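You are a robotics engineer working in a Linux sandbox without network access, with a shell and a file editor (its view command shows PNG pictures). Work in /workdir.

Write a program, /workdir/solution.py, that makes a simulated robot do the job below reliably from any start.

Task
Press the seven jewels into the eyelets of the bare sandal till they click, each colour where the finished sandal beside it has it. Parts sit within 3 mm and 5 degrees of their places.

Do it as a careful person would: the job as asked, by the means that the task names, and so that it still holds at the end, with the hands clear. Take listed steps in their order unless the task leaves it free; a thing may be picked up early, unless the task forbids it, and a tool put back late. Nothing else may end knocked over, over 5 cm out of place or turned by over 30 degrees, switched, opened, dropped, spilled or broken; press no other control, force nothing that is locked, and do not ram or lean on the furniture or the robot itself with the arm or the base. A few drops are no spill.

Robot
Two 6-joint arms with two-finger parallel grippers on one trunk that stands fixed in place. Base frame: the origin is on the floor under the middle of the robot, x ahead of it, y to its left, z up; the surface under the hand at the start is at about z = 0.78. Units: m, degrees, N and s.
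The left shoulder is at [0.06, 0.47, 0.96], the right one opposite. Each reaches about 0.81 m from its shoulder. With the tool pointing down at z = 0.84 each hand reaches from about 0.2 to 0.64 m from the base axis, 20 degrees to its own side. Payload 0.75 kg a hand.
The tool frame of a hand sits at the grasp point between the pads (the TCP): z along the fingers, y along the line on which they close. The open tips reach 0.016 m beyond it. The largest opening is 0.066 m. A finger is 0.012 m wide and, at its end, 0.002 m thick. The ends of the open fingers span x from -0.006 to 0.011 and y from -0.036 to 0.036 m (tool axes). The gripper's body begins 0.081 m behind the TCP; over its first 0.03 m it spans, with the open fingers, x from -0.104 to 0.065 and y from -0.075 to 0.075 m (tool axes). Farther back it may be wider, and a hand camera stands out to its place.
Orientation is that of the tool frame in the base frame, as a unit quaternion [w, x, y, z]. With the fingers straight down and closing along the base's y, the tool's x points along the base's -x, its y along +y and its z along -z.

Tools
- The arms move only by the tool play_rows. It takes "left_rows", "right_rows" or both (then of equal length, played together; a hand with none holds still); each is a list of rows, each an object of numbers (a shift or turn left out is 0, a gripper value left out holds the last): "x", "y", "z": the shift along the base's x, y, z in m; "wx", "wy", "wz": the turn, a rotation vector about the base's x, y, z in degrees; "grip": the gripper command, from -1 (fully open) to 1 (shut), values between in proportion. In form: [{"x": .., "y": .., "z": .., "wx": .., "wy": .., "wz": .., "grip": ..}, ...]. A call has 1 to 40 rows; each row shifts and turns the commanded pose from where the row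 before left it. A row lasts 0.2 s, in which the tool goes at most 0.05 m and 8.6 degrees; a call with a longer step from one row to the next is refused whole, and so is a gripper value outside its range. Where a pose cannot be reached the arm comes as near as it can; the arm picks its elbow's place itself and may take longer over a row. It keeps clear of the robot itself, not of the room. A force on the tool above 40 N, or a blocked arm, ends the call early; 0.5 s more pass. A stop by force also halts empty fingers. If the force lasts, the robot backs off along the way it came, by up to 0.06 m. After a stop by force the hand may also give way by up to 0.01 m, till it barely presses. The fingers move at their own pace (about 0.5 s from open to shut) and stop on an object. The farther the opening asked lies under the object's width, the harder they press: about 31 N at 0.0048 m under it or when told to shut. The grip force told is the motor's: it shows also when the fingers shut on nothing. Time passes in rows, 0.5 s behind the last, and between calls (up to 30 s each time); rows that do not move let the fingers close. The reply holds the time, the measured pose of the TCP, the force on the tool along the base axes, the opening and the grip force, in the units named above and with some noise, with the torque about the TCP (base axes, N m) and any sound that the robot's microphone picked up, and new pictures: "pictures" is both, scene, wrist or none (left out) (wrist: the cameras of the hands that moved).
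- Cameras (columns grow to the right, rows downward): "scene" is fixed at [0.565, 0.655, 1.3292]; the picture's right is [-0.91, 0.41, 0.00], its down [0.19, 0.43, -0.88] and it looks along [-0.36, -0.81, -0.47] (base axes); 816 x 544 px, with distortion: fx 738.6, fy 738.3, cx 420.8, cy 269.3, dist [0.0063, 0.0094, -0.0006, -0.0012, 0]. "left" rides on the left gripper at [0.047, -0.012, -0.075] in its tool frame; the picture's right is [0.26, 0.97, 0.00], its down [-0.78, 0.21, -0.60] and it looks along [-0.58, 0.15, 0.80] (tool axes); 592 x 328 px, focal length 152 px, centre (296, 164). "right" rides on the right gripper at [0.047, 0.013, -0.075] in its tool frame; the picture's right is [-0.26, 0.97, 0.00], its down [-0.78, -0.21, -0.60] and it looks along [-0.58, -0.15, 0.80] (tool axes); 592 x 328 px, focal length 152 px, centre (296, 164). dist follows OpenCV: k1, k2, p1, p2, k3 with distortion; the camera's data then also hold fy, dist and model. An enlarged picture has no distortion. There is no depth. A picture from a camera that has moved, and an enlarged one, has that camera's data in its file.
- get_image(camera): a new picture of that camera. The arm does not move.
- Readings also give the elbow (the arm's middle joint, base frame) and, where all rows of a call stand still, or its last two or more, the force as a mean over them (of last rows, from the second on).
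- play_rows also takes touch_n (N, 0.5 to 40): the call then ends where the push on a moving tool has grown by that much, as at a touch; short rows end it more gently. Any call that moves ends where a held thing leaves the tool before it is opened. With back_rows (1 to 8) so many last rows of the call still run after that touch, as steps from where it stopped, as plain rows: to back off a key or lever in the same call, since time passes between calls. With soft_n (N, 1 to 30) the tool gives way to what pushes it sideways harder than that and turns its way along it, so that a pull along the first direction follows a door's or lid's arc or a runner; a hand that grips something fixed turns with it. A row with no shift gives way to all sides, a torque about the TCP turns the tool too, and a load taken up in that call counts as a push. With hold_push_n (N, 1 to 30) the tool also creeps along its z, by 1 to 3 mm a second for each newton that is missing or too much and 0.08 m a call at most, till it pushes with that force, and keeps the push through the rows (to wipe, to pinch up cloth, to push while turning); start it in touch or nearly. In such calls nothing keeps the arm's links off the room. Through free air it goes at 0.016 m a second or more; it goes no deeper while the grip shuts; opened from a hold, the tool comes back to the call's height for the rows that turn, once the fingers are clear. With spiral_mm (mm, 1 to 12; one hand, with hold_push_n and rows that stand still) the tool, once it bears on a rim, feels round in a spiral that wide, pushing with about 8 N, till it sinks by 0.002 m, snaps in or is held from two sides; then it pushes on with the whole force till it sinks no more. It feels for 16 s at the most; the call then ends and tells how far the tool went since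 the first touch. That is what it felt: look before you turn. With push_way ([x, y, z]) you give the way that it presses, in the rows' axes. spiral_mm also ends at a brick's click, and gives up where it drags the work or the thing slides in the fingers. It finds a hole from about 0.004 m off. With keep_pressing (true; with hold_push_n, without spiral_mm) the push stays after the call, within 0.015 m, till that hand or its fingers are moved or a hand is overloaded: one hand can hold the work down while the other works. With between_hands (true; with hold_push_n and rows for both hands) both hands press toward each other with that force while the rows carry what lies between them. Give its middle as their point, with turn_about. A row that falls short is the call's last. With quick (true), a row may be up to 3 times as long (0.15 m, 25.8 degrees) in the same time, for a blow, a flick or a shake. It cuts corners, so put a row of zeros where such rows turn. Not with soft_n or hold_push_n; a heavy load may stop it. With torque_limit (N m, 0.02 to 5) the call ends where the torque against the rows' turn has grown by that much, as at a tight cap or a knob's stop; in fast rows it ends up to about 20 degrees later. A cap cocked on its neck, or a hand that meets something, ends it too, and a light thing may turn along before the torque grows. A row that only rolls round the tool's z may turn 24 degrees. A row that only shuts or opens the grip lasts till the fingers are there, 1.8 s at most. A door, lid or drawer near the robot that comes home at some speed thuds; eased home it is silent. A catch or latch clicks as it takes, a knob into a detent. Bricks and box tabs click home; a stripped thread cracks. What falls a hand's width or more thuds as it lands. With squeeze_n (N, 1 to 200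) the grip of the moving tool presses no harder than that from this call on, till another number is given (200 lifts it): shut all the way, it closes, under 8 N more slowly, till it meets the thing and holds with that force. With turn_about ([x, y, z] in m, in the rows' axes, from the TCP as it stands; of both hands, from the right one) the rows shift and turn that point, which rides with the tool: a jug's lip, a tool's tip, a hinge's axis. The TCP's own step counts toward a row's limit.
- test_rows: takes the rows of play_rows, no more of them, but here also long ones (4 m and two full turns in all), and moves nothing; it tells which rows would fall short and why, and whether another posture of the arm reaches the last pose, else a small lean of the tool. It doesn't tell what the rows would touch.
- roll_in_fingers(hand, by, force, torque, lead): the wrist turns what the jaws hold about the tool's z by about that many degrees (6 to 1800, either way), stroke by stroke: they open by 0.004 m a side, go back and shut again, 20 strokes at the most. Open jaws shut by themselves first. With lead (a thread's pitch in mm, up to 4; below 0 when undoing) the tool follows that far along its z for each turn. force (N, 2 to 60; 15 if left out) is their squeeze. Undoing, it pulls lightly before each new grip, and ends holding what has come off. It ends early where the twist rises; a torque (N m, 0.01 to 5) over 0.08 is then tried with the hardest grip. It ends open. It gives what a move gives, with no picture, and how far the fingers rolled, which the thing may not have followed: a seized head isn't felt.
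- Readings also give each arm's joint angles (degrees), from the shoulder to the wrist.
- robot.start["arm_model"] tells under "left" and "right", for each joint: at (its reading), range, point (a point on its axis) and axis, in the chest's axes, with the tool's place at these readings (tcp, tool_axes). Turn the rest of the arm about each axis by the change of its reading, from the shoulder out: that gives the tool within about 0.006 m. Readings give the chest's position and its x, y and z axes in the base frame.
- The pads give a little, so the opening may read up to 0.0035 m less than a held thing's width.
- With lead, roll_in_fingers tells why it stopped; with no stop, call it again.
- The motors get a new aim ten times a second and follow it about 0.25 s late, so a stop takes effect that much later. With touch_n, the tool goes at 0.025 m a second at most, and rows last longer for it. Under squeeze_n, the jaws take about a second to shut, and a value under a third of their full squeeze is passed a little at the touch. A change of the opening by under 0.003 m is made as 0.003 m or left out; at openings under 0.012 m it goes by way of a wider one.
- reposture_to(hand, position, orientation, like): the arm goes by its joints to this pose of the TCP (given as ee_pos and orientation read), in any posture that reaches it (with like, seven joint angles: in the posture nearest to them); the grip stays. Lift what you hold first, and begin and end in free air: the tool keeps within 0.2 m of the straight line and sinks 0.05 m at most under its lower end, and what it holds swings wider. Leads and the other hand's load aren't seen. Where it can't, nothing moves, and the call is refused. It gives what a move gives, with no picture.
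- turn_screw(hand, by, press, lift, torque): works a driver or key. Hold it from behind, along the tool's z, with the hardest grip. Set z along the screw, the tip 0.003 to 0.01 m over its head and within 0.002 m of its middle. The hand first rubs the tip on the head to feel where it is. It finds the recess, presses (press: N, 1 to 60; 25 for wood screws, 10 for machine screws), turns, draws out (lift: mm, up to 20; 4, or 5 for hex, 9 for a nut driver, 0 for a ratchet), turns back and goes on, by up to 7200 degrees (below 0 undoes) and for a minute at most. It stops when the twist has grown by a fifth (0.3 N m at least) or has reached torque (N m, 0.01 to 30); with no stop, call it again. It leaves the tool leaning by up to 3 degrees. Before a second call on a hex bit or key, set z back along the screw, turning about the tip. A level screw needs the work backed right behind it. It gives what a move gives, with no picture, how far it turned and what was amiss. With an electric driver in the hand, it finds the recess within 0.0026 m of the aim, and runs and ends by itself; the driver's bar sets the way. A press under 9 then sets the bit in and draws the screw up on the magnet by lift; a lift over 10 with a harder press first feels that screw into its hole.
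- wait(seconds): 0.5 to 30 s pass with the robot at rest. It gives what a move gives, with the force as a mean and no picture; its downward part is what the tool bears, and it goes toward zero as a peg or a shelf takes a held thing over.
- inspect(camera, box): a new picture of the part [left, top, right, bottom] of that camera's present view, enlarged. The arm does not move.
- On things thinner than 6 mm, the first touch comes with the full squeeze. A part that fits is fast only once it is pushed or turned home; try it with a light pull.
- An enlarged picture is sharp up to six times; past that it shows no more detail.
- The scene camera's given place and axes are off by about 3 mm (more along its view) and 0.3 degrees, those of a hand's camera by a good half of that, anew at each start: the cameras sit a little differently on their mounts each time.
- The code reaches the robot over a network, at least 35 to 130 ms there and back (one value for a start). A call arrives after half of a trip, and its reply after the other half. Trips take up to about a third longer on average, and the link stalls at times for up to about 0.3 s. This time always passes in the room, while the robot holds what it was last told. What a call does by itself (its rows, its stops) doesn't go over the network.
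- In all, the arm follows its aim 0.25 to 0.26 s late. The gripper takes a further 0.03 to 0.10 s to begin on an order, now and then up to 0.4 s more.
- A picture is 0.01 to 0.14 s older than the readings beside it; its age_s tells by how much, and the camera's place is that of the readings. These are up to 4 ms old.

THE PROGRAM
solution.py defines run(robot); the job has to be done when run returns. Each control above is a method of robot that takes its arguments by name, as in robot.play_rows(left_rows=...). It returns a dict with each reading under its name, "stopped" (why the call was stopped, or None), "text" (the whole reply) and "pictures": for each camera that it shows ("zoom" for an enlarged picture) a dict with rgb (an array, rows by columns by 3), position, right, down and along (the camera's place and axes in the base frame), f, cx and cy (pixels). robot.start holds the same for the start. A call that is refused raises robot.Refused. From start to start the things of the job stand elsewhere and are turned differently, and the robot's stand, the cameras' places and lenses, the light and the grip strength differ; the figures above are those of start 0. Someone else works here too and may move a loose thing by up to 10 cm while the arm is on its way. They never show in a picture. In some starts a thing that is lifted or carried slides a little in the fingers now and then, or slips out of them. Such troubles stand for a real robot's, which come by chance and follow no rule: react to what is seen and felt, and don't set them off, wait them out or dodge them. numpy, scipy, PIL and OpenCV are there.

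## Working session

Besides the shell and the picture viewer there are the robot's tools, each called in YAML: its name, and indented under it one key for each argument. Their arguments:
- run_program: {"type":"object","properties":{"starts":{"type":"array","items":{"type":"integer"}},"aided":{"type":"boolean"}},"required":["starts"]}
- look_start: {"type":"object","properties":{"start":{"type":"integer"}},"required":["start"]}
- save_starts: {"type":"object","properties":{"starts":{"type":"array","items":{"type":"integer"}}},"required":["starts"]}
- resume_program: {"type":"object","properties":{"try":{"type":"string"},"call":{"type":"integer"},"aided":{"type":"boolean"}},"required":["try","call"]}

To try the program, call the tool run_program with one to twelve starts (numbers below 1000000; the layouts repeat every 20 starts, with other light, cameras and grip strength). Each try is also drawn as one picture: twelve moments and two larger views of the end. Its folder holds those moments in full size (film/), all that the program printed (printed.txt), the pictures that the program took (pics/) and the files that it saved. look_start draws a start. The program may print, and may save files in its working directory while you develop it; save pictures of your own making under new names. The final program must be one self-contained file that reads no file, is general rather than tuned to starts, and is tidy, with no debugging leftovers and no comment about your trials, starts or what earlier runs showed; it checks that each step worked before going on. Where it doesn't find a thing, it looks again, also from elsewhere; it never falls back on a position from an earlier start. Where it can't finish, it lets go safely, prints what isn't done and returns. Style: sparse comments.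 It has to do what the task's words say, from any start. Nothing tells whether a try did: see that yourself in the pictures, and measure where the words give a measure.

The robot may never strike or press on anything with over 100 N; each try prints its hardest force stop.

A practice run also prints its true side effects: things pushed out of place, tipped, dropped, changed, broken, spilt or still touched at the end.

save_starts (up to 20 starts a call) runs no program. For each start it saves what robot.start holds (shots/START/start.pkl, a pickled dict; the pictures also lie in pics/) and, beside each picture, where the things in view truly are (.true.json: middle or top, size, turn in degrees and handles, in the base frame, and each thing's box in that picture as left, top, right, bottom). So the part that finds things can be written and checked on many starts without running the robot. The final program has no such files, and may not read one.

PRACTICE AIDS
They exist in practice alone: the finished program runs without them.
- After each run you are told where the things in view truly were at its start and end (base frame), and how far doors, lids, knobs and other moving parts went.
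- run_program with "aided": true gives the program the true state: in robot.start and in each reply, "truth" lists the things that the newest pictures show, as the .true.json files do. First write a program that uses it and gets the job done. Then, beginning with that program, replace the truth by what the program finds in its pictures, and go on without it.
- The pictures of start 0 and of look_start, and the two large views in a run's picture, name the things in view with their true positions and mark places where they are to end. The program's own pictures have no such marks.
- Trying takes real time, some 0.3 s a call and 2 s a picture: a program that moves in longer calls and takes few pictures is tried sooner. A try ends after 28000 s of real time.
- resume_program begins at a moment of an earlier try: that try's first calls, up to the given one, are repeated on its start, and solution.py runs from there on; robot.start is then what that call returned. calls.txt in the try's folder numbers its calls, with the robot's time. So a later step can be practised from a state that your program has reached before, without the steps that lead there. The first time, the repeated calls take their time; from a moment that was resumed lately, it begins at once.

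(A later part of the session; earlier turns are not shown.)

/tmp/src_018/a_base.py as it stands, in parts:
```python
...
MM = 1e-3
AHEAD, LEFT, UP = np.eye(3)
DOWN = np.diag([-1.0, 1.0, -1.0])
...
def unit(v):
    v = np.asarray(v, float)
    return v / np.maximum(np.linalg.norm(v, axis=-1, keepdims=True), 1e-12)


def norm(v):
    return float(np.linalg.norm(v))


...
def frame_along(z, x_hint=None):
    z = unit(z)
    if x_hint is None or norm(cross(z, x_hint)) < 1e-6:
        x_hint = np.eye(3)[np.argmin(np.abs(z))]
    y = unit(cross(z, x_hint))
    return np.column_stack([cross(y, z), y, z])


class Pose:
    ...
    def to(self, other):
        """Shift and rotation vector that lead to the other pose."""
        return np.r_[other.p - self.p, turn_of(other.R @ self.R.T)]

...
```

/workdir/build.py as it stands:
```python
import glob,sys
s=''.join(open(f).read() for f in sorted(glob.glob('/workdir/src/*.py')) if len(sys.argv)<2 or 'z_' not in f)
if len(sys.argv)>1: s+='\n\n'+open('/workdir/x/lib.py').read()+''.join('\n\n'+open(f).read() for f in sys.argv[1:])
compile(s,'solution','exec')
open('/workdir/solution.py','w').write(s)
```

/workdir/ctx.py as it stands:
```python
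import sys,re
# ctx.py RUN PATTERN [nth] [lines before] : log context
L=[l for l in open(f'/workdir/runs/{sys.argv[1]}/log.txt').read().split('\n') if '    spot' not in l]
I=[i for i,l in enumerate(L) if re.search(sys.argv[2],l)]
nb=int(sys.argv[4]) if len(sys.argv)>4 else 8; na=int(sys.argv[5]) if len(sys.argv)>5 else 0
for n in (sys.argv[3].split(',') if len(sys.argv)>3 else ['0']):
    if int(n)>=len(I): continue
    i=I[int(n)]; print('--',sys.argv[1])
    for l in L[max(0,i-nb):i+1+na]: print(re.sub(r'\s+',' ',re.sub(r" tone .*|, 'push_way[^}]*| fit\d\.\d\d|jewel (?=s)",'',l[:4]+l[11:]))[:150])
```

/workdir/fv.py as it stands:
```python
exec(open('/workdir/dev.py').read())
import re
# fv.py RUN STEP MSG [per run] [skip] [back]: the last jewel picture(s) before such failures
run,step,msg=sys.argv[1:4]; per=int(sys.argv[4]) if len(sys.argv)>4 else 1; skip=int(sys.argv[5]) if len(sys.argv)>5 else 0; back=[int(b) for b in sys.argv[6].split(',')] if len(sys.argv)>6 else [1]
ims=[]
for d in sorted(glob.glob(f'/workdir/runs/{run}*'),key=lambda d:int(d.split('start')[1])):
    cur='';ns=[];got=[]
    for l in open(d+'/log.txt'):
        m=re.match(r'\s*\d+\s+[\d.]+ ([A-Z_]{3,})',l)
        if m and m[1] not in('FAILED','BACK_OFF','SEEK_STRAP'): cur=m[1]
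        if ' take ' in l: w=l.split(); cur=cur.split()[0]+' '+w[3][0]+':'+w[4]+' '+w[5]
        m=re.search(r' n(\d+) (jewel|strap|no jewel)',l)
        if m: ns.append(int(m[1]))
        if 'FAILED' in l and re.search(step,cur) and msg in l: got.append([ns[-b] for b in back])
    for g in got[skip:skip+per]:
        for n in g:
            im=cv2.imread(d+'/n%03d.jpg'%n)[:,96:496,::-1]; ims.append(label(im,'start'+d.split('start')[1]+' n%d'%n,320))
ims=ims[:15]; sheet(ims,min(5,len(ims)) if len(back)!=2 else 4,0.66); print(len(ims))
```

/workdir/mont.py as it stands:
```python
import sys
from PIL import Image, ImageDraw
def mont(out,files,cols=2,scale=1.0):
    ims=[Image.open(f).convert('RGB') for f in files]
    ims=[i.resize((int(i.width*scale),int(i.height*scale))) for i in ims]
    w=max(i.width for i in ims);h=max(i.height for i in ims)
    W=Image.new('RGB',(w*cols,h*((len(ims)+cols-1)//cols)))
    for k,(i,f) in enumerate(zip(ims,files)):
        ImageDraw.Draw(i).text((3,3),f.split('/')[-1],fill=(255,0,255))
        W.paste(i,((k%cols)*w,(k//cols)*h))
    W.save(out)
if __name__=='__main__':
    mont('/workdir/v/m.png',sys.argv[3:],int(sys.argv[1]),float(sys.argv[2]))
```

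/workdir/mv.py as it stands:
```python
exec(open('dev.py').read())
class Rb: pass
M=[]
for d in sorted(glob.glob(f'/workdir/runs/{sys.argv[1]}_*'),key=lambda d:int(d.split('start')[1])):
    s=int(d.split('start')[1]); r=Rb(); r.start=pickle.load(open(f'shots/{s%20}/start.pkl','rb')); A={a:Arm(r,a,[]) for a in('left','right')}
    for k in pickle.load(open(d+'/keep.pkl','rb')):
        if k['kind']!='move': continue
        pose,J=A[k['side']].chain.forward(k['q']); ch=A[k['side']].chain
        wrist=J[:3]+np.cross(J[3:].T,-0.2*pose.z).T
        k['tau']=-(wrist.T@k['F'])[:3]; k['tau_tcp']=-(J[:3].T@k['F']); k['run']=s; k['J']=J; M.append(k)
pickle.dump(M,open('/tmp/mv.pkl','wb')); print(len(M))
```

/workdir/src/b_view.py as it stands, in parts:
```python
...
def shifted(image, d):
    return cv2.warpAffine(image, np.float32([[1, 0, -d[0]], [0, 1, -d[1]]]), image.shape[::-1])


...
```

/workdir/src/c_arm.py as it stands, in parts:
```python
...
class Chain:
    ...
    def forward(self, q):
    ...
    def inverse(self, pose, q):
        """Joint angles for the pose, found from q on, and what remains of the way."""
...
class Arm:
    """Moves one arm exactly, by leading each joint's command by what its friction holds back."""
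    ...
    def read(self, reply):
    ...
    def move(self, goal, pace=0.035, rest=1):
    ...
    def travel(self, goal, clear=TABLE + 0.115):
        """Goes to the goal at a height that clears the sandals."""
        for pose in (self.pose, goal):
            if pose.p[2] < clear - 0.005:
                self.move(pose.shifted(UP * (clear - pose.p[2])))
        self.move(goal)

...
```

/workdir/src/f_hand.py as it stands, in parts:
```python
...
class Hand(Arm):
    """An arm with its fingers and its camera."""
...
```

```bash
cd /workdir && python3 mv.py 019 && cat > t4.py <<'E'
import pickle,numpy as np,collections
np.set_printoptions(precision=2,suppress=True,linewidth=220)
M=pickle.load(open('/tmp/mv.pkl','rb'))
print(collections.Counter((m['side'],m['by']) for m in M))
for side,by in(('left',('close_in',)),('right',('take',)),('left',('take',))):
  print(side,by)
  for s in sorted({m['run'] for m in M}):
    S=[m for m in M if m['run']==s and m['side']==side and m['by'] in by and np.linalg.norm(m['way'][:3])<0.03 and m['F'][2]<7]
    x=np.degrees([m['aim']-m['goal']-m['l0'] for m in S]); y=np.degrees([m['q']-m['goal'] for m in S]); sl=np.degrees(np.median([m['slack'] for m in S],0))
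    k=(x*y).sum(0)/(x*x).sum(0); res=y-k*x
    miss=np.array([m['miss'][:3] for m in S])*1e3
    print('%2d n%d'%(s,len(S)),'slack true',(sl*(1-k))[:5],'rms',np.sqrt((y**2).mean(0))[:5],'->',np.sqrt((res**2).mean(0))[:5],'mm',np.sqrt((miss**2).mean(0)))
E
python3 t4.py
```

```text
4162
Counter({('right', 'travel'): 1071, ('right', 'take'): 671, ('right', 'shift'): 548, ('left', 'close_in'): 533, ('left', 'travel'): 446, ('left', 'take'): 390, ('right', 'pick'): 157, ('left', 'shift'): 125, ('right', 'touch_down'): 88, ('left', 'hand_over'): 85, ('left', 'calibrate'): 18, ('right', 'calibrate'): 12, ('left', 'press_with_tips'): 11, ('left', 'pick'): 7})
left ('close_in',)
 0 n25 slack true [0.12 0.69 0.3  0.11 0.1 ] rms [0.11 0.2  0.31 0.26 0.35] -> [0.11 0.19 0.29 0.23 0.27] mm [0.78 0.84 0.91]
 2 n37 slack true [0.13 0.8  0.33 0.07 0.1 ] rms [0.19 0.25 0.34 0.34 0.44] -> [0.19 0.23 0.32 0.28 0.35] mm [0.79 0.82 1.16]
 3 n30 slack true [0.19 0.79 0.48 0.19 0.18] rms [0.15 0.22 0.37 0.22 0.37] -> [0.13 0.21 0.36 0.22 0.37] mm [0.77 1.11 1.55]
 5 n17 slack true [0.14 0.63 0.31 0.21 0.09] rms [0.12 0.14 0.26 0.19 0.37] -> [0.12 0.14 0.25 0.18 0.27] mm [0.56 0.65 0.6 ]
 6 n30 slack true [0.13 0.71 0.36 0.15 0.11] rms [0.14 0.21 0.31 0.24 0.33] -> [0.14 0.21 0.3  0.24 0.25] mm [0.74 0.96 1.31]
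 8 n41 slack true [0.19 0.84 0.45 0.18 0.11] rms [0.16 0.23 0.33 0.25 0.33] -> [0.14 0.18 0.32 0.25 0.29] mm [0.89 1.1  1.26]
 9 n40 slack true [0.14 0.85 0.36 0.13 0.13] rms [0.13 0.32 0.44 0.23 0.47] -> [0.13 0.28 0.43 0.22 0.41] mm [0.95 1.03 1.78]
11 n36 slack true [0.1  0.64 0.46 0.21 0.17] rms [0.14 0.22 0.32 0.25 0.39] -> [0.14 0.22 0.31 0.25 0.37] mm [1.02 0.85 0.96]
12 n34 slack true [0.14 0.73 0.38 0.18 0.1 ] rms [0.15 0.26 0.32 0.19 0.47] -> [0.15 0.24 0.32 0.19 0.39] mm [0.93 0.88 1.38]
15 n32 slack true [0.17 0.78 0.41 0.16 0.17] rms [0.13 0.16 0.22 0.25 0.28] -> [0.12 0.12 0.22 0.25 0.25] mm [0.77 0.82 0.72]
16 n56 slack true [0.15 0.77 0.24 0.17 0.1 ] rms [0.14 0.26 0.35 0.22 0.41] -> [0.14 0.26 0.31 0.22 0.32] mm [1.01 1.18 1.67]
17 n22 slack true [0.06 0.75 0.34 0.01 0.13] rms [0.22 0.21 0.3  0.51 0.39] -> [0.16 0.19 0.28 0.21 0.31] mm [0.96 1.07 1.2 ]
right ('take',)
 0 n47 slack true [0.15 0.8  0.32 0.14 0.1 ] rms [0.11 0.26 0.37 0.26 0.42] -> [0.11 0.26 0.35 0.25 0.37] mm [1.28 0.85 1.66]
 2 n33 slack true [0.14 0.8  0.32 0.14 0.15] rms [0.12 0.23 0.37 0.25 0.41] -> [0.12 0.23 0.36 0.24 0.37] mm [1.23 1.01 1.8 ]
 3 n24 slack true [0.2  0.71 0.39 0.15 0.11] rms [0.15 0.26 0.37 0.22 0.42] -> [0.13 0.25 0.37 0.22 0.37] mm [0.87 0.86 0.8 ]
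 5 n40 slack true [0.17 0.73 0.38 0.12 0.13] rms [0.14 0.21 0.33 0.24 0.39] -> [0.13 0.2  0.33 0.23 0.37] mm [1.1  0.76 1.44]
 6 n26 slack true [0.15 0.76 0.31 0.13 0.16] rms [0.11 0.25 0.39 0.19 0.4 ] -> [0.11 0.25 0.37 0.18 0.36] mm [1.24 1.26 1.6 ]
 8 n35 slack true [0.13 0.49 0.38 0.1  0.11] rms [0.12 0.18 0.25 0.34 0.43] -> [0.12 0.18 0.24 0.33 0.36] mm [0.81 0.8  0.93]
 9 n34 slack true [0.16 0.81 0.43 0.11 0.13] rms [0.12 0.33 0.39 0.21 0.44] -> [0.12 0.26 0.39 0.18 0.41] mm [1.22 0.8  1.25]
11 n37 slack true [0.15 0.77 0.31 0.12 0.19] rms [0.13 1.02 2.18 0.29 1.12] -> [0.13 1.02 2.18 0.28 1.12] mm [1.37 1.42 3.44]
12 n43 slack true [0.19 0.81 0.29 0.07 0.1 ] rms [0.16 0.23 0.4  0.35 0.44] -> [0.15 0.23 0.37 0.27 0.35] mm [1.32 1.42 1.76]
15 n24 slack true [0.15 0.7  0.33 0.12 0.02] rms [0.11 0.22 0.29 0.21 0.43] -> [0.11 0.21 0.27 0.2  0.27] mm [0.62 0.64 1.01]
16 n35 slack true [0.16 0.67 0.28 0.09 0.08] rms [0.12 0.17 0.3  0.41 0.38] -> [0.12 0.17 0.25 0.33 0.27] mm [1.09 0.82 1.19]
17 n39 slack true [0.15 0.75 0.4  0.16 0.15] rms [0.13 0.19 0.34 0.2  0.4 ] -> [0.13 0.19 0.34 0.2  0.37] mm [0.99 0.78 1.08]
left ('take',)
 0 n22 slack true [0.03 0.15 0.35 0.2  0.11] rms [0.13 0.18 0.18 0.46 0.44] -> [0.1  0.15 0.16 0.46 0.31] mm [0.74 0.55 0.52]
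 2 n29 slack true [0.15 0.84 0.35 0.19 0.24] rms [0.08 0.17 0.29 0.43 0.3 ] -> [0.08 0.17 0.28 0.43 0.3 ] mm [0.94 0.71 1.24]
 3 n26 slack true [0.12 0.77 0.32 0.08 0.07] rms [0.14 0.22 0.27 0.42 0.42] -> [0.14 0.21 0.27 0.34 0.31] mm [1.04 1.05 2.03]
 5 n24 slack true [ 0.15  0.68  0.29 -0.03  0.22] rms [0.13 0.16 0.22 0.68 0.35] -> [0.12 0.15 0.21 0.42 0.35] mm [0.65 0.84 0.95]
 6 n26 slack true [0.16 0.81 0.48 0.07 0.21] rms [0.25 0.25 0.34 0.57 0.32] -> [0.24 0.25 0.33 0.46 0.31] mm [2.06 1.61 2.63]
 8 n21 slack true [ 0.22 -1.59  0.49  0.22  0.22] rms [0.16 0.12 0.19 0.45 0.22] -> [0.09 0.1  0.18 0.44 0.22] mm [1.62 0.76 1.13]
 9 n33 slack true [0.14 0.9  0.32 0.07 0.13] rms [0.13 0.24 0.42 0.47 0.37] -> [0.13 0.23 0.41 0.41 0.31] mm [1.08 1.18 1.45]
11 n22 slack true [0.14 0.71 0.47 0.23 0.09] rms [0.12 0.18 0.29 0.47 0.32] -> [0.12 0.15 0.29 0.46 0.23] mm [0.99 0.73 1.38]
12 n32 slack true [0.08 0.88 0.33 0.12 0.16] rms [0.14 0.23 0.41 0.27 0.39] -> [0.14 0.22 0.4  0.24 0.35] mm [1.63 1.18 1.37]
15 n29 slack true [0.11 0.84 0.39 0.15 0.12] rms [0.15 0.2  0.29 0.61 0.46] -> [0.15 0.2  0.29 0.61 0.39] mm [0.79 0.75 1.28]
16 n22 slack true [0.17 0.86 0.34 0.03 0.26] rms [0.12 0.15 0.27 0.61 0.29] -> [0.1  0.15 0.25 0.52 0.29] mm [0.72 0.74 0.76]
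17 n18 slack true [0.14 0.78 0.38 0.21 0.16] rms [0.12 0.15 0.25 0.56 0.34] -> [0.12 0.15 0.25 0.56 0.3 ] mm [0.84 0.57 1.  ]
```

```bash
cd /workdir && cat > sp.py <<'E'
import sys,glob,re,numpy as np
# strap drift per step (dx,dy,dyaw since first), at the last near look of each step
for d in sorted(glob.glob(f'/workdir/runs/{sys.argv[1]}_*'),key=lambda d:int(d.split('start')[1])):
    out=[];first=None;last=None;tag=''
    for l in open(d+'/log.txt'):
        m=re.search(r'strap s([\d.]+) \[(.*?)\] \[(.*?)\]',l)
        if m: last=np.r_[np.array(m[2].split(),float)[:2],float(m[3].split()[2])]
        if 'offset h25' in l or 'offset h15' in l:
            first=last if first is None else first
            out.append('%s%.0f,%.0f,%.0f'%('T' if 'h15' in l else '',*(last-first)))
        if 'missed' in l: out.append('MISS')
        if "'pop'" in l: out.append('POP')
        if 'stopped' in l and 'FAILED' in l: out.append('stop')
    print(d.split('start')[1],' '.join(out).replace('-0,','0,'))
E
python3 sp.py 019
```

```text
0 0,0,0 1,0,-0 0,0,-0 2,-1,0 3,-2,0 2,-4,-1 3,-4,-1
2 0,0,0 -1,1,-1 1,1,-0 0,1,-0 0,1,-0 MISS 1,1,-0 MISS 1,1,0 2,1,-0 3,2,-0
3 0,0,0 2,0,-1 4,-4,-1 5,-2,-1 2,-3,-1 stop 7,-5,-1 stop 4,-4,-1
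5 0,0,0 1,0,0 1,0,0 0,-1,0 stop 1,-1,0 1,-2,0 2,-2,0
6 0,0,0 0,1,-0 2,0,1 -16,-75,-18 stop stop 3,-112,-31 2,-112,-31 3,-113,-31 MISS 3,-113,-31
8 stop 0,0,0 -1,-2,-0 MISS -3,0,2 -2,2,1 -3,-2,2 -1,-3,2 1,-4,2 MISS 2,-4,2 -1,-5,2 MISS 1,-4,4
9 stop 0,0,0 MISS 0,0,-0 0,-1,-1 0,-2,-1 MISS 0,-2,-1 0,-1,-1 0,-2,-1 stop 0,-4,-1 2,-2,0
11 0,0,0 1,0,-0 0,-1,-0 1,0,-0 1,0,0 2,0,1 MISS 1,2,1 stop 2,-3,-0
12 0,0,0 -1,-1,-0 0,-4,0 0,-4,0 MISS 0,-4,0 2,-5,0 2,-6,-0 1,-8,-1
15 0,0,0 1,0,0 1,-1,0 MISS -2,5,1 -1,6,1 0,3,1 0,5,1 stop stop stop -31,19,-9
16 0,0,0 T0,-1,-0 1,-3,-0 T4,-8,-1 T4,-8,-1 4,-6,-1 T7,-7,-1 5,-12,-2 MISS 5,-12,-2 8,-12,-2 T12,-13,-1 POP T12,33,-12 T12,35,-12 T13,31,-11 T12,34,-12 T15,30,-12 15,32,-12 T17,31,-12 stop stop
17 0,0,0 -2,-4,-0 stop -2,-27,5 -1,-28,5 4,-27,6
```

```bash
cd /workdir && cp -r src /tmp/src_019 && cat > x/e14.py <<'E'
CFG={}
def near_posture(self, goal):
    q = self.chain.inverse(goal, self.q)[0]
    stays = np.abs(q - self.q) < np.radians(CFG['stay'])
    J = self.chain.forward(q)[1] * np.array([1, 1, 1, 0.03, 0.03, 0.03])[:, None]
    back = (self.q - q) * stays
    free = J * ~stays
    return q + back - np.linalg.solve(free.T @ free + 1e-5 * np.eye(6), free.T @ J @ back)
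def slack(self):
    out = norm((self.pose.p - self.chain.shoulder)[:2])
    s=np.array(CFG['slack']); s[1]+=1.1*out
    return np.radians(s)
Arm.near_posture=near_posture; Arm.slack=slack
def run(robot):
    h=Hand(robot,'left',[]); CFG.update(stay=[0.05,0.05,0.6,0.1,0.05,0.4],slack=[0.13,0.2,0.42,0.17,0.25,0.1])
    Hand(robot,'right',[]).travel(Pose(DOWN,(0.33,-.33,.98)))
    for place in ((0.40,0.10,0.93),(0.45,0.09,0.93)):
      for name,stay,sl in (('A',[0.05,0.05,0.6,0.1,0.05,0.4],[0.13,0.2,0.42,0.17,0.25,0.1]),
                         ('B',[0.05,0.05,0.6,0.1,0.05,0.4],[0.15,0.22,0.36,0.14,0.13,0.1]),
                         ('C',[0.4,0.3,0.8,0.03,0.03,0.6],[0.15,0.22,0.36,0.14,0.13,0.1])):
        CFG.update(stay=stay,slack=sl); rng=np.random.default_rng(1); E=[];D=[]
        for k in range(12):
            h.move(Pose(DOWN,place).shifted([*rng.normal(size=2)*0.003,0.014])); h.move(h.pose.shifted(-0.014*UP),pace=0.015)
            for j in range(2):
                g=Pose(DOWN,h.pose.p).shifted(np.r_[unit(rng.normal(size=2))*rng.uniform(0.7,2.2)*MM,0]); h.move(g,pace=0.015); E.append(h.pose.to(g)[:3])
            g=Pose(DOWN,h.pose.p).shifted(-0.007*UP); h.move(g,pace=0.015); D.append(h.pose.to(g)[:3])
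        Q=frame_along(UP,h.pose.p-h.chain.shoulder); E=np.array(E)@Q*1e3; D=np.array(D)@Q*1e3
        print(place,name,'q3 %.0f'%np.degrees(h.q[2]),'nudge rms',np.sqrt((E**2).mean(0)),'max',np.abs(E).max(0),'down mean',D.mean(0),'rms',np.sqrt((D**2).mean(0)),'max',np.abs(D).max(0))
E
python3 build.py x/e14.py
```

```text
(no output)
```

run_program:
  starts: [8,9]

```text
start 8: the program ran to its end; ended at 570 s after 361 calls; force stops 0; side effects: none; picture: runs/021_start8/film.png
truly, at the start (base frame, m): red jewel middle [0.355, -0.292, 0.788], turned 177.0 degrees; white jewel middle [0.332, -0.146, 0.802], turned 111.0 degrees; white jewel middle [0.395, -0.296, 0.788], turned 80.0 degrees; green jewel middle [0.325, -0.297, 0.788], turned 51.0 degrees; green jewel middle [0.427, -0.275, 0.8], turned 117.0 degrees; blue jewel middle [0.361, -0.133, 0.8], turned -2.0 degrees; blue jewel middle [0.409, -0.155, 0.8], turned 36.0 degrees; bare sandal middle [0.328, 0.02, 0.822], turned 90.0 degrees; sandal board middle [0.39, -0.05, 0.792], turned -90.0 degrees; finished sandal middle [0.452, 0.02, 0.829], turned 90.0 degrees; middle bench drawer middle [0.406, -0.03, 0.662], slid to 0.0 (shut 0.0, open 0.33); olive duster middle [0.606, 0.084, 0.793], its own corners [[0.668, 0.146, 0.781], [0.549, 0.125, 0.782], [0.549, 0.054, 0.782], [0.67, 0.048, 0.782]], 36% lying open; right small cupboard door middle [0.774, -0.469, 1.002], turned to 0.0 degrees (shut 0.0, open 112.0)
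truly, at the end (base frame, m): red jewel middle [0.355, -0.292, 0.788], turned 177.0 degrees; white jewel middle [0.332, -0.146, 0.802], turned 111.0 degrees; white jewel middle [0.395, -0.296, 0.788], turned 80.0 degrees; green jewel middle [0.325, -0.297, 0.788], turned 51.0 degrees; green jewel middle [0.427, -0.275, 0.8], turned 117.0 degrees; blue jewel middle [0.361, -0.133, 0.8], turned -2.0 degrees; blue jewel middle [0.409, -0.155, 0.8], turned 36.0 degrees; finished sandal middle [0.452, 0.02, 0.829], turned 90.0 degrees; bare sandal middle [0.328, 0.02, 0.822], turned 90.0 degrees; olive duster middle [0.606, 0.084, 0.793], its own corners [[0.668, 0.146, 0.781], [0.549, 0.125, 0.782], [0.549, 0.054, 0.782], [0.67, 0.048, 0.782]], 36% lying open; sandal board middle [0.39, -0.05, 0.792], turned -90.0 degrees; school shoe middle [0.621, 0.225, 0.815], turned 4.0 degrees; tie of the olive duster middle [0.705, 0.08, 0.782]; middle bench drawer middle [0.406, -0.03, 0.662], slid to 0.0 (shut 0.0, open 0.33); school shoe middle [0.619, 0.335, 0.815], turned 4.0 degrees; dark shoe brush middle [0.78, 0.08, 0.799], turned -84.0 degrees
truly, parts that move: middle bench drawer slides from 0 (shut) to 330 (open) mm: 0 at the start, 0 to 0 on the way, 0 at the end; right small cupboard door turns from 0 (shut) to 112 (open) degrees: 0 at the start, 0 to 0 on the way, 0 at the end
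(0.4, 0.1, 0.93) A q3 71 nudge rms [1.23 0.84 1.88] max [2.44 1.72 3.9 ] down mean [ 0.57 -0.   -0.37] rms [0.9  0.19 0.76] max [1.42 0.33 1.5 ]
(0.4, 0.1, 0.93) B q3 70 nudge rms [1.16 0.74 1.61] max [2.83 1.69 3.4 ] down mean [ 0.55 -0.03 -0.18] rms [0.81 0.51 0.77] max [1.45 0.96 1.7 ]
(0.4, 0.1, 0.93) C q3 72 nudge rms [0.83 0.76 1.54] max [1.79 1.72 2.9 ] down mean [ 0.44  0.2  -0.25] rms [1.   0.36 1.51] max [2.48 0.94 3.1 ]
(0.45, 0.09, 0.93) A q3 53 nudge rms [1.02 0.84 1.7 ] max [2.25 1.78 4.6 ] down mean [ 0.19 -0.22 -0.28] rms [0.97 0.69 1.65] max [2.41 1.63 4.4 ]
(0.45, 0.09, 0.93) B q3 55 nudge rms [1.12 0.66 1.82] max [3.11 1.35 3.8 ] down mean [0.34 0.02 0.62] rms [0.89 0.39 1.98] max [1.5  0.99 4.3 ]
(0.45, 0.09, 0.93) C q3 52 nudge rms [0.88 0.82 1.71] max [2.45 1.84 5.2 ] down mean [0.11 0.03 0.05] rms [1.2  0.37 2.11] max [2.13 0.75 4.9 ]

start 9: the program ran to its end; ended at 573 s after 361 calls; force stops 0; side effects: none; picture: runs/021_start9/film.png
truly, at the start (base frame, m): red jewel middle [0.327, -0.321, 0.788], turned 65.0 degrees; white jewel middle [0.367, -0.149, 0.8], turned 145.0 degrees; white jewel middle [0.44, -0.3, 0.788], turned -178.0 degrees; green jewel middle [0.371, -0.299, 0.788], turned -107.0 degrees; green jewel middle [0.489, -0.26, 0.8], turned 178.0 degrees; blue jewel middle [0.35, -0.237, 0.807], turned -23.0 degrees; blue jewel middle [0.39, -0.193, 0.807], turned -90.0 degrees; bare sandal middle [0.328, 0.02, 0.822], turned 90.0 degrees; sandal board middle [0.39, -0.05, 0.792], turned -90.0 degrees; finished sandal middle [0.452, 0.02, 0.829], turned 90.0 degrees; middle bench drawer middle [0.406, -0.03, 0.662], slid to 0.0 (shut 0.0, open 0.33); olive duster middle [0.606, 0.084, 0.793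], its own corners [[0.668, 0.146, 0.781], [0.549, 0.125, 0.782], [0.549, 0.055, 0.782], [0.67, 0.049, 0.782]], 36% lying open; right small cupboard door middle [0.774, -0.469, 1.002], turned to 0.0 degrees (shut 0.0, open 112.0)
truly, at the end (base frame, m): red jewel middle [0.327, -0.321, 0.788], turned 65.0 degrees; white jewel middle [0.367, -0.149, 0.8], turned 145.0 degrees; white jewel middle [0.44, -0.3, 0.788], turned -178.0 degrees; green jewel middle [0.371, -0.299, 0.788], turned -107.0 degrees; green jewel middle [0.489, -0.26, 0.8], turned 178.0 degrees; blue jewel middle [0.35, -0.237, 0.807], turned -23.0 degrees; blue jewel middle [0.39, -0.193, 0.807], turned -90.0 degrees; finished sandal middle [0.452, 0.02, 0.829], turned 90.0 degrees; bare sandal middle [0.328, 0.02, 0.822], turned 90.0 degrees; olive duster middle [0.606, 0.084, 0.793], its own corners [[0.668, 0.146, 0.781], [0.549, 0.125, 0.782], [0.549, 0.055, 0.782], [0.67, 0.049, 0.782]], 36% lying open; sandal board middle [0.39, -0.05, 0.792], turned -90.0 degrees; school shoe middle [0.621, 0.225, 0.815], turned 4.0 degrees; middle bench drawer middle [0.406, -0.03, 0.662], slid to 0.0 (shut 0.0, open 0.33); tie of the olive duster middle [0.705, 0.08, 0.782]; school shoe middle [0.619, 0.335, 0.815], turned 4.0 degrees; dark shoe brush middle [0.78, 0.08, 0.799], turned -84.0 degrees
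truly, parts that move: middle bench drawer slides from 0 (shut) to 330 (open) mm: 0 at the start, 0 to 0 on the way, 0 at the end; right small cupboard door turns from 0 (shut) to 112 (open) degrees: 0 at the start, 0 to 0 on the way, 0 at the end
(0.4, 0.1, 0.93) A q3 71 nudge rms [1.03 0.94 1.47] max [2.06 2.   2.9 ] down mean [0.25 0.06 0.02] rms [0.93 0.61 1.21] max [1.94 1.16 2.3 ]
(0.4, 0.1, 0.93) B q3 72 nudge rms [1.1  0.65 1.55] max [2.15 1.29 2.7 ] down mean [1.32 0.07 0.77] rms [1.52 0.64 1.53] max [2.55 0.98 3.2 ]
(0.4, 0.1, 0.93) C q3 71 nudge rms [1.07 0.75 1.55] max [2.67 1.77 3.8 ] down mean [ 0.59  0.17 -0.17] rms [1.21 0.5  1.69] max [2.33 1.21 3.2 ]
(0.45, 0.09, 0.93) A q3 54 nudge rms [1.57 0.99 1.83] max [3.74 2.27 4.9 ] down mean [0.44 0.12 0.18] rms [0.74 0.39 2.44] max [1.49 0.86 5.1 ]
(0.45, 0.09, 0.93) B q3 53 nudge rms [1.07 0.97 2.02] max [2.14 2.26 6.  ] down mean [0.58 0.02 0.15] rms [0.75 0.75 1.67] max [1.48 1.48 2.9 ]
(0.45, 0.09, 0.93) C q3 53 nudge rms [0.98 0.8  2.09] max [2.14 2.34 5.5 ] down mean [-0.08 -0.07 -0.19] rms [0.74 0.52 2.36] max [1.62 1.22 4.7 ]
```

```bash
cd /workdir && grep -E "take |FAILED|plan cost|far off" runs/019_start16/log.txt | awk '{$2="";print}' | sed -E "s/, 'push_way[^}]*//; s/ +/ /g" | cut -c1-120 | tail -48 | head -32; python3 fv.py 019_start16 "PICK r" "" 8 0 1
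```

```text
681 plan cost 71 tight 0 walls []
682 take right cup 54 open 24 tilt 2 want [ 3.5 0. 11.6] q [ 30. 28. 104. -1. 50. -16.]
713 plan cost 9 tight 0 walls []
714 take right pin 102 open 15 tilt 11 want [17.5 0. 13.1] q [ 29. 34. 96. -6. 60. -27.]
739 take left cup 0 open 28 tilt 51 want [ 3.5 0. 14. ] q [ 46. 34. 93. 73. 21. -11.]
783 !! far off left [-1.1 -3.4 15.2] F [ 2.9 -3.3 -4.2]
798 !! far off left [ 0.2 -2.6 20.2] F [ 2.1 -1.2 -5.6]
807 plan cost 222 tight 202 walls [(6, 1)]
808 take right pin 102 open 11 tilt 16 want [17.5 1.5 13.1] q [ 38. 22. 115. 23. 43. 81.]
816 FAILED the right arm was stopped (stopped in row 6 (right hand): the force on the tool passed its limit at 40 N (the
825 plan cost 237 tight 87 walls [(7, 1)]
826 take right cup -84 open 24 tilt 30 want [ 3.4 1.6 13.9] q [ 57. 15. 132. -66. 17. 1.]
841 FAILED the fingers did not close on the jewel
850 plan cost 274 tight 167 walls [(6, 1)]
851 take right pin 102 open 15 tilt 25 want [16.9 -0.8 15.3] q [ 39. 15. 130. 44. 18. 56.]
860 FAILED something is in the fingers' way
869 plan cost 286 tight 146 walls [(6, 3)]
870 take right cup 84 open 24 tilt 20 want [ 3.6 -0.6 12.6] q [ 53. 16. 126. -26. 23. 136.]
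881 FAILED something is in the fingers' way
890 plan cost 314 tight 198 walls [(7, 1)]
891 take right pin 102 open 11 tilt 10 want [17.5 1.5 13.1] q [ 40. 24. 113. 15. 42. 88.]
899 FAILED the right arm was stopped (stopped in row 4 (right hand): the force on the tool passed its limit at 45 N (the
908 plan cost 314 tight 88 walls [(6, 1)]
909 take right cup -84 open 24 tilt 30 want [ 3.4 1.7 13.9] q [ 57. 16. 132. -69. 16. 2.]
918 FAILED something is in the fingers' way
986 plan cost 124 tight 0 walls []
987 take left cup 132 open 24 tilt 35 want [ 4. -0.2 12.5] q [ 24. 31. 107. 51. 46. -136.]
991 FAILED the jewel is not where it was
1038 plan cost 179 tight 0 walls []
1039 take left cup 132 open 24 tilt 39 want [ 3.8 -0.1 12.1] q [ 23. 34. 104. 52. 53. -135.]
1043 FAILED the jewel is not where it was
1091 FAILED the jewel is not where it was
6
```

View /workdir/v/m.png

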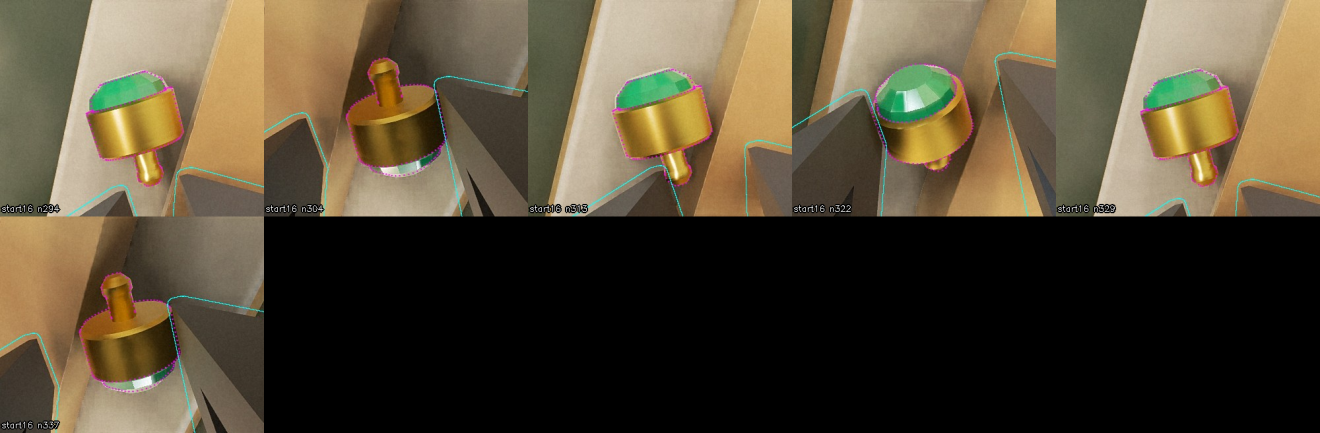

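```bash
cd /workdir && python3 ctx.py 019_start16 "take left cup -?132" 0,1 8 4; python3 fv.py 019_start1[67] "PICK" "not where" 3 0 1,3 >/dev/null; python3 - <<'E'
import re,subprocess
fs=[]
for s,lo in((16,980),(17,700)):
    L=open(f'runs/019_start{s}/log.txt').read().split('\n'); got=[]
    for i,l in enumerate(L):
        if 'PICK' in l and int(l[:4])>lo:
            m=re.search(r' n(\d+) ',L[i+1]); got.append(f'runs/019_start{s}/n{int(m[1]):03d}.jpg') if m else 0
    fs+=got[:6]
subprocess.run(['python3','mont.py','4','0.5']+fs)
E
```

```text
-- 019_start16
 978 n385 board s0.00 [ 351.2 -100.8 811.7] [ 0. 0. -11.19]
 978 n386 survey [ 600. -500. 795.]
 982 n387 board s0.21 [450.8 23.9 812.2] [-1.21 -2.41 -1.98]
 982 n388 survey [340. 350. 795.]
 982 PICK left
 985 n389 s0.79 at [408. 184.5 787.8] tilt 161 local [-17.1 -1.3 117. ] [-0.3 0.12 0.95]
 986 n390 board s0.24 [445. -8.7 812.5] [-1.41 -3.09 -2.53]
 986 plan cost 124 tight 0 walls []
 987 take left cup 132 open 24 tilt 35 want [ 4. -0.2 12.5] q [ 24. 31. 107. 51. 46. -136.]
 990 n391 s-0.14 at [425.9 189. 774.4] tilt 135 local [29.9 9. 58.2] [0.96 0.07 0.25]
 991 n392 s0.10 at [428.1 175.6 808.1] tilt 46 local [ 3.9 24.4 37.9] [ 0.12 0.64 -0.76]
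 991 FAILED the jewel is not where it was
 991 BACK_OFF
-- 019_start16
1030 n422 board s0.04 [456.1 21.1 810.6] [-0.06 0.21 -6.56]
1030 n423 survey [ 600. -330. 795.]
1034 n424 board s0.34 [459.3 -5.2 812.1] [-0.71 1.2 -1.51]
1034 n425 survey [340. 180. 795.]
1034 PICK left
1037 n426 s0.76 at [402.7 184.2 787.7] tilt 168 local [ -0.8 -4.4 117. ] [-0.19 0.08 0.98]
1038 n427 board s0.24 [447.3 -7.7 812.7] [-1.45 -2.17 -2.22]
1038 plan cost 179 tight 0 walls []
1039 take left cup 132 open 24 tilt 39 want [ 3.8 -0.1 12.1] q [ 23. 34. 104. 52. 53. -135.]
1042 n428 s-0.15 at [422. 193.9 777.8] tilt 140 local [31.2 10.8 49.4] [0.98 0.04 0.21]
1043 n429 s0.33 at [424.5 139.3 795.6] tilt 82 local [-13.9 41.5 67.5] [ 0.65 -0.18 -0.74]
1043 FAILED the jewel is not where it was
1043 BACK_OFF
```

View /workdir/v/m.png

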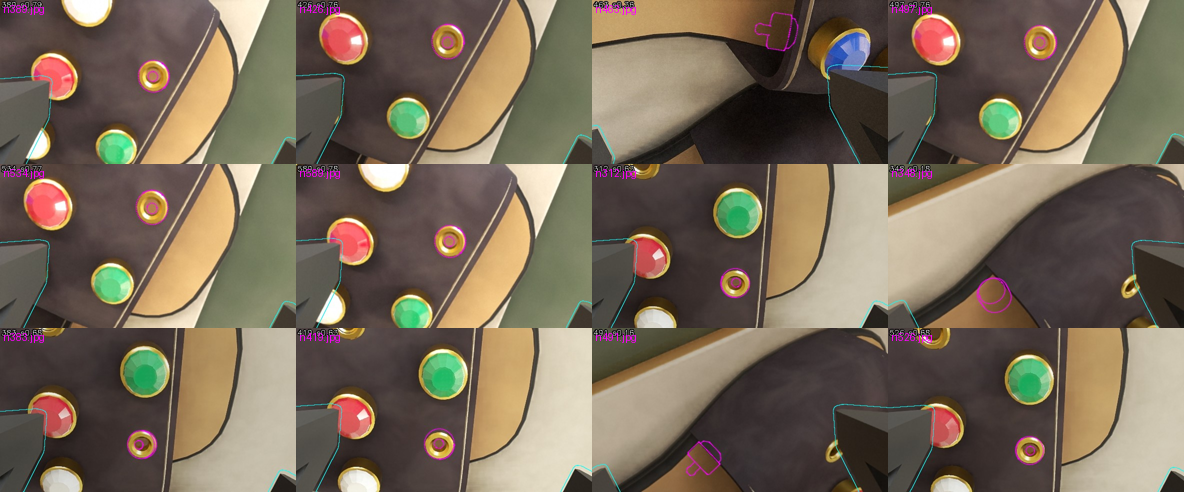

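```bash
cd /workdir && cat > t5.py <<'E'
import pickle,numpy as np
np.set_printoptions(precision=3,suppress=True,linewidth=220)
M=pickle.load(open('/tmp/mv.pkl','rb'))
for side,by in(('left','close_in'),('right','take')):
    S=[m for m in M if m['side']==side]
    P=[(a,b) for a,b in zip(S,S[1:]) if b['by']==by and a['run']==b['run'] and np.abs(a['q']-b['q0']).max()<1e-6 and b['F'][2]<7 and a['F'][2]<7 and np.linalg.norm(b['way'][:3])<.025]
    print(side,len(P))
    for key in('tau','tau_tcp'):
      for j in range(3):
        # true change of lead = commanded change - moved
        dl=np.degrees([ (b['aim']-b['q0']-b['l0']-(b['q']-b['q0']))[j] for a,b in P]); dt=np.array([b[key][j]-a[key][j] for a,b in P])
        k=(dl*dt).sum()/(dt*dt).sum(); 
        y=np.degrees([(b['q']-b['goal'])[j] for a,b in P]); l0=np.degrees([b['l0'][j] for a,b in P]); t0=np.array([a[key][j] for a,b in P]); l1=np.degrees([(b['aim']-b['goal'])[j] for a,b in P])
        A=np.column_stack([l0,t0,l1,np.ones(len(P))]); c=np.linalg.lstsq(A,y,rcond=None)[0]
        print(key,j,'kp %.0f'%(57.3/k),'resid dl %.3f of %.3f'%((dl-k*dt).std(),dl.std()),'| err %.3f -> %.3f'%(y.std(),(y-A@c).std()),c)
E
python3 t5.py
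```

```text
left 392
tau 0 kp 232 resid dl 0.233 of 0.249 | err 0.152 -> 0.145 [ 0.294  0.023  0.175 -0.01 ]
tau 1 kp 152 resid dl 0.247 of 0.943 | err 0.234 -> 0.218 [-0.131  0.083 -0.088  0.026]
tau 2 kp 197 resid dl 0.317 of 0.522 | err 0.333 -> 0.299 [-0.11   0.094  0.275 -0.026]
tau_tcp 0 kp 284 resid dl 0.235 of 0.249 | err 0.152 -> 0.145 [ 0.307  0.005  0.176 -0.01 ]
tau_tcp 1 kp 349 resid dl 0.903 of 0.943 | err 0.234 -> 0.220 [ 0.116 -0.019 -0.083 -0.018]
tau_tcp 2 kp 462 resid dl 0.288 of 0.522 | err 0.333 -> 0.298 [-0.089  0.039  0.268 -0.015]
right 394
tau 0 kp 317 resid dl 0.184 of 0.194 | err 0.126 -> 0.123 [ 0.171  0.005 -0.248 -0.002]
tau 1 kp 171 resid dl 0.417 of 0.718 | err 0.366 -> 0.360 [ 0.355 -0.088 -0.053 -0.169]
tau 2 kp 177 resid dl 0.726 of 0.813 | err 0.738 -> 0.728 [-0.414  0.118  0.272  0.073]
tau_tcp 0 kp 919 resid dl 0.189 of 0.194 | err 0.126 -> 0.123 [ 0.166  0.01  -0.246 -0.001]
tau_tcp 1 kp 843 resid dl 0.711 of 0.718 | err 0.366 -> 0.363 [ 0.101  0.006 -0.047 -0.136]
tau_tcp 2 kp 479 resid dl 0.744 of 0.813 | err 0.738 -> 0.730 [-0.056 -0.017  0.276  0.092]
```

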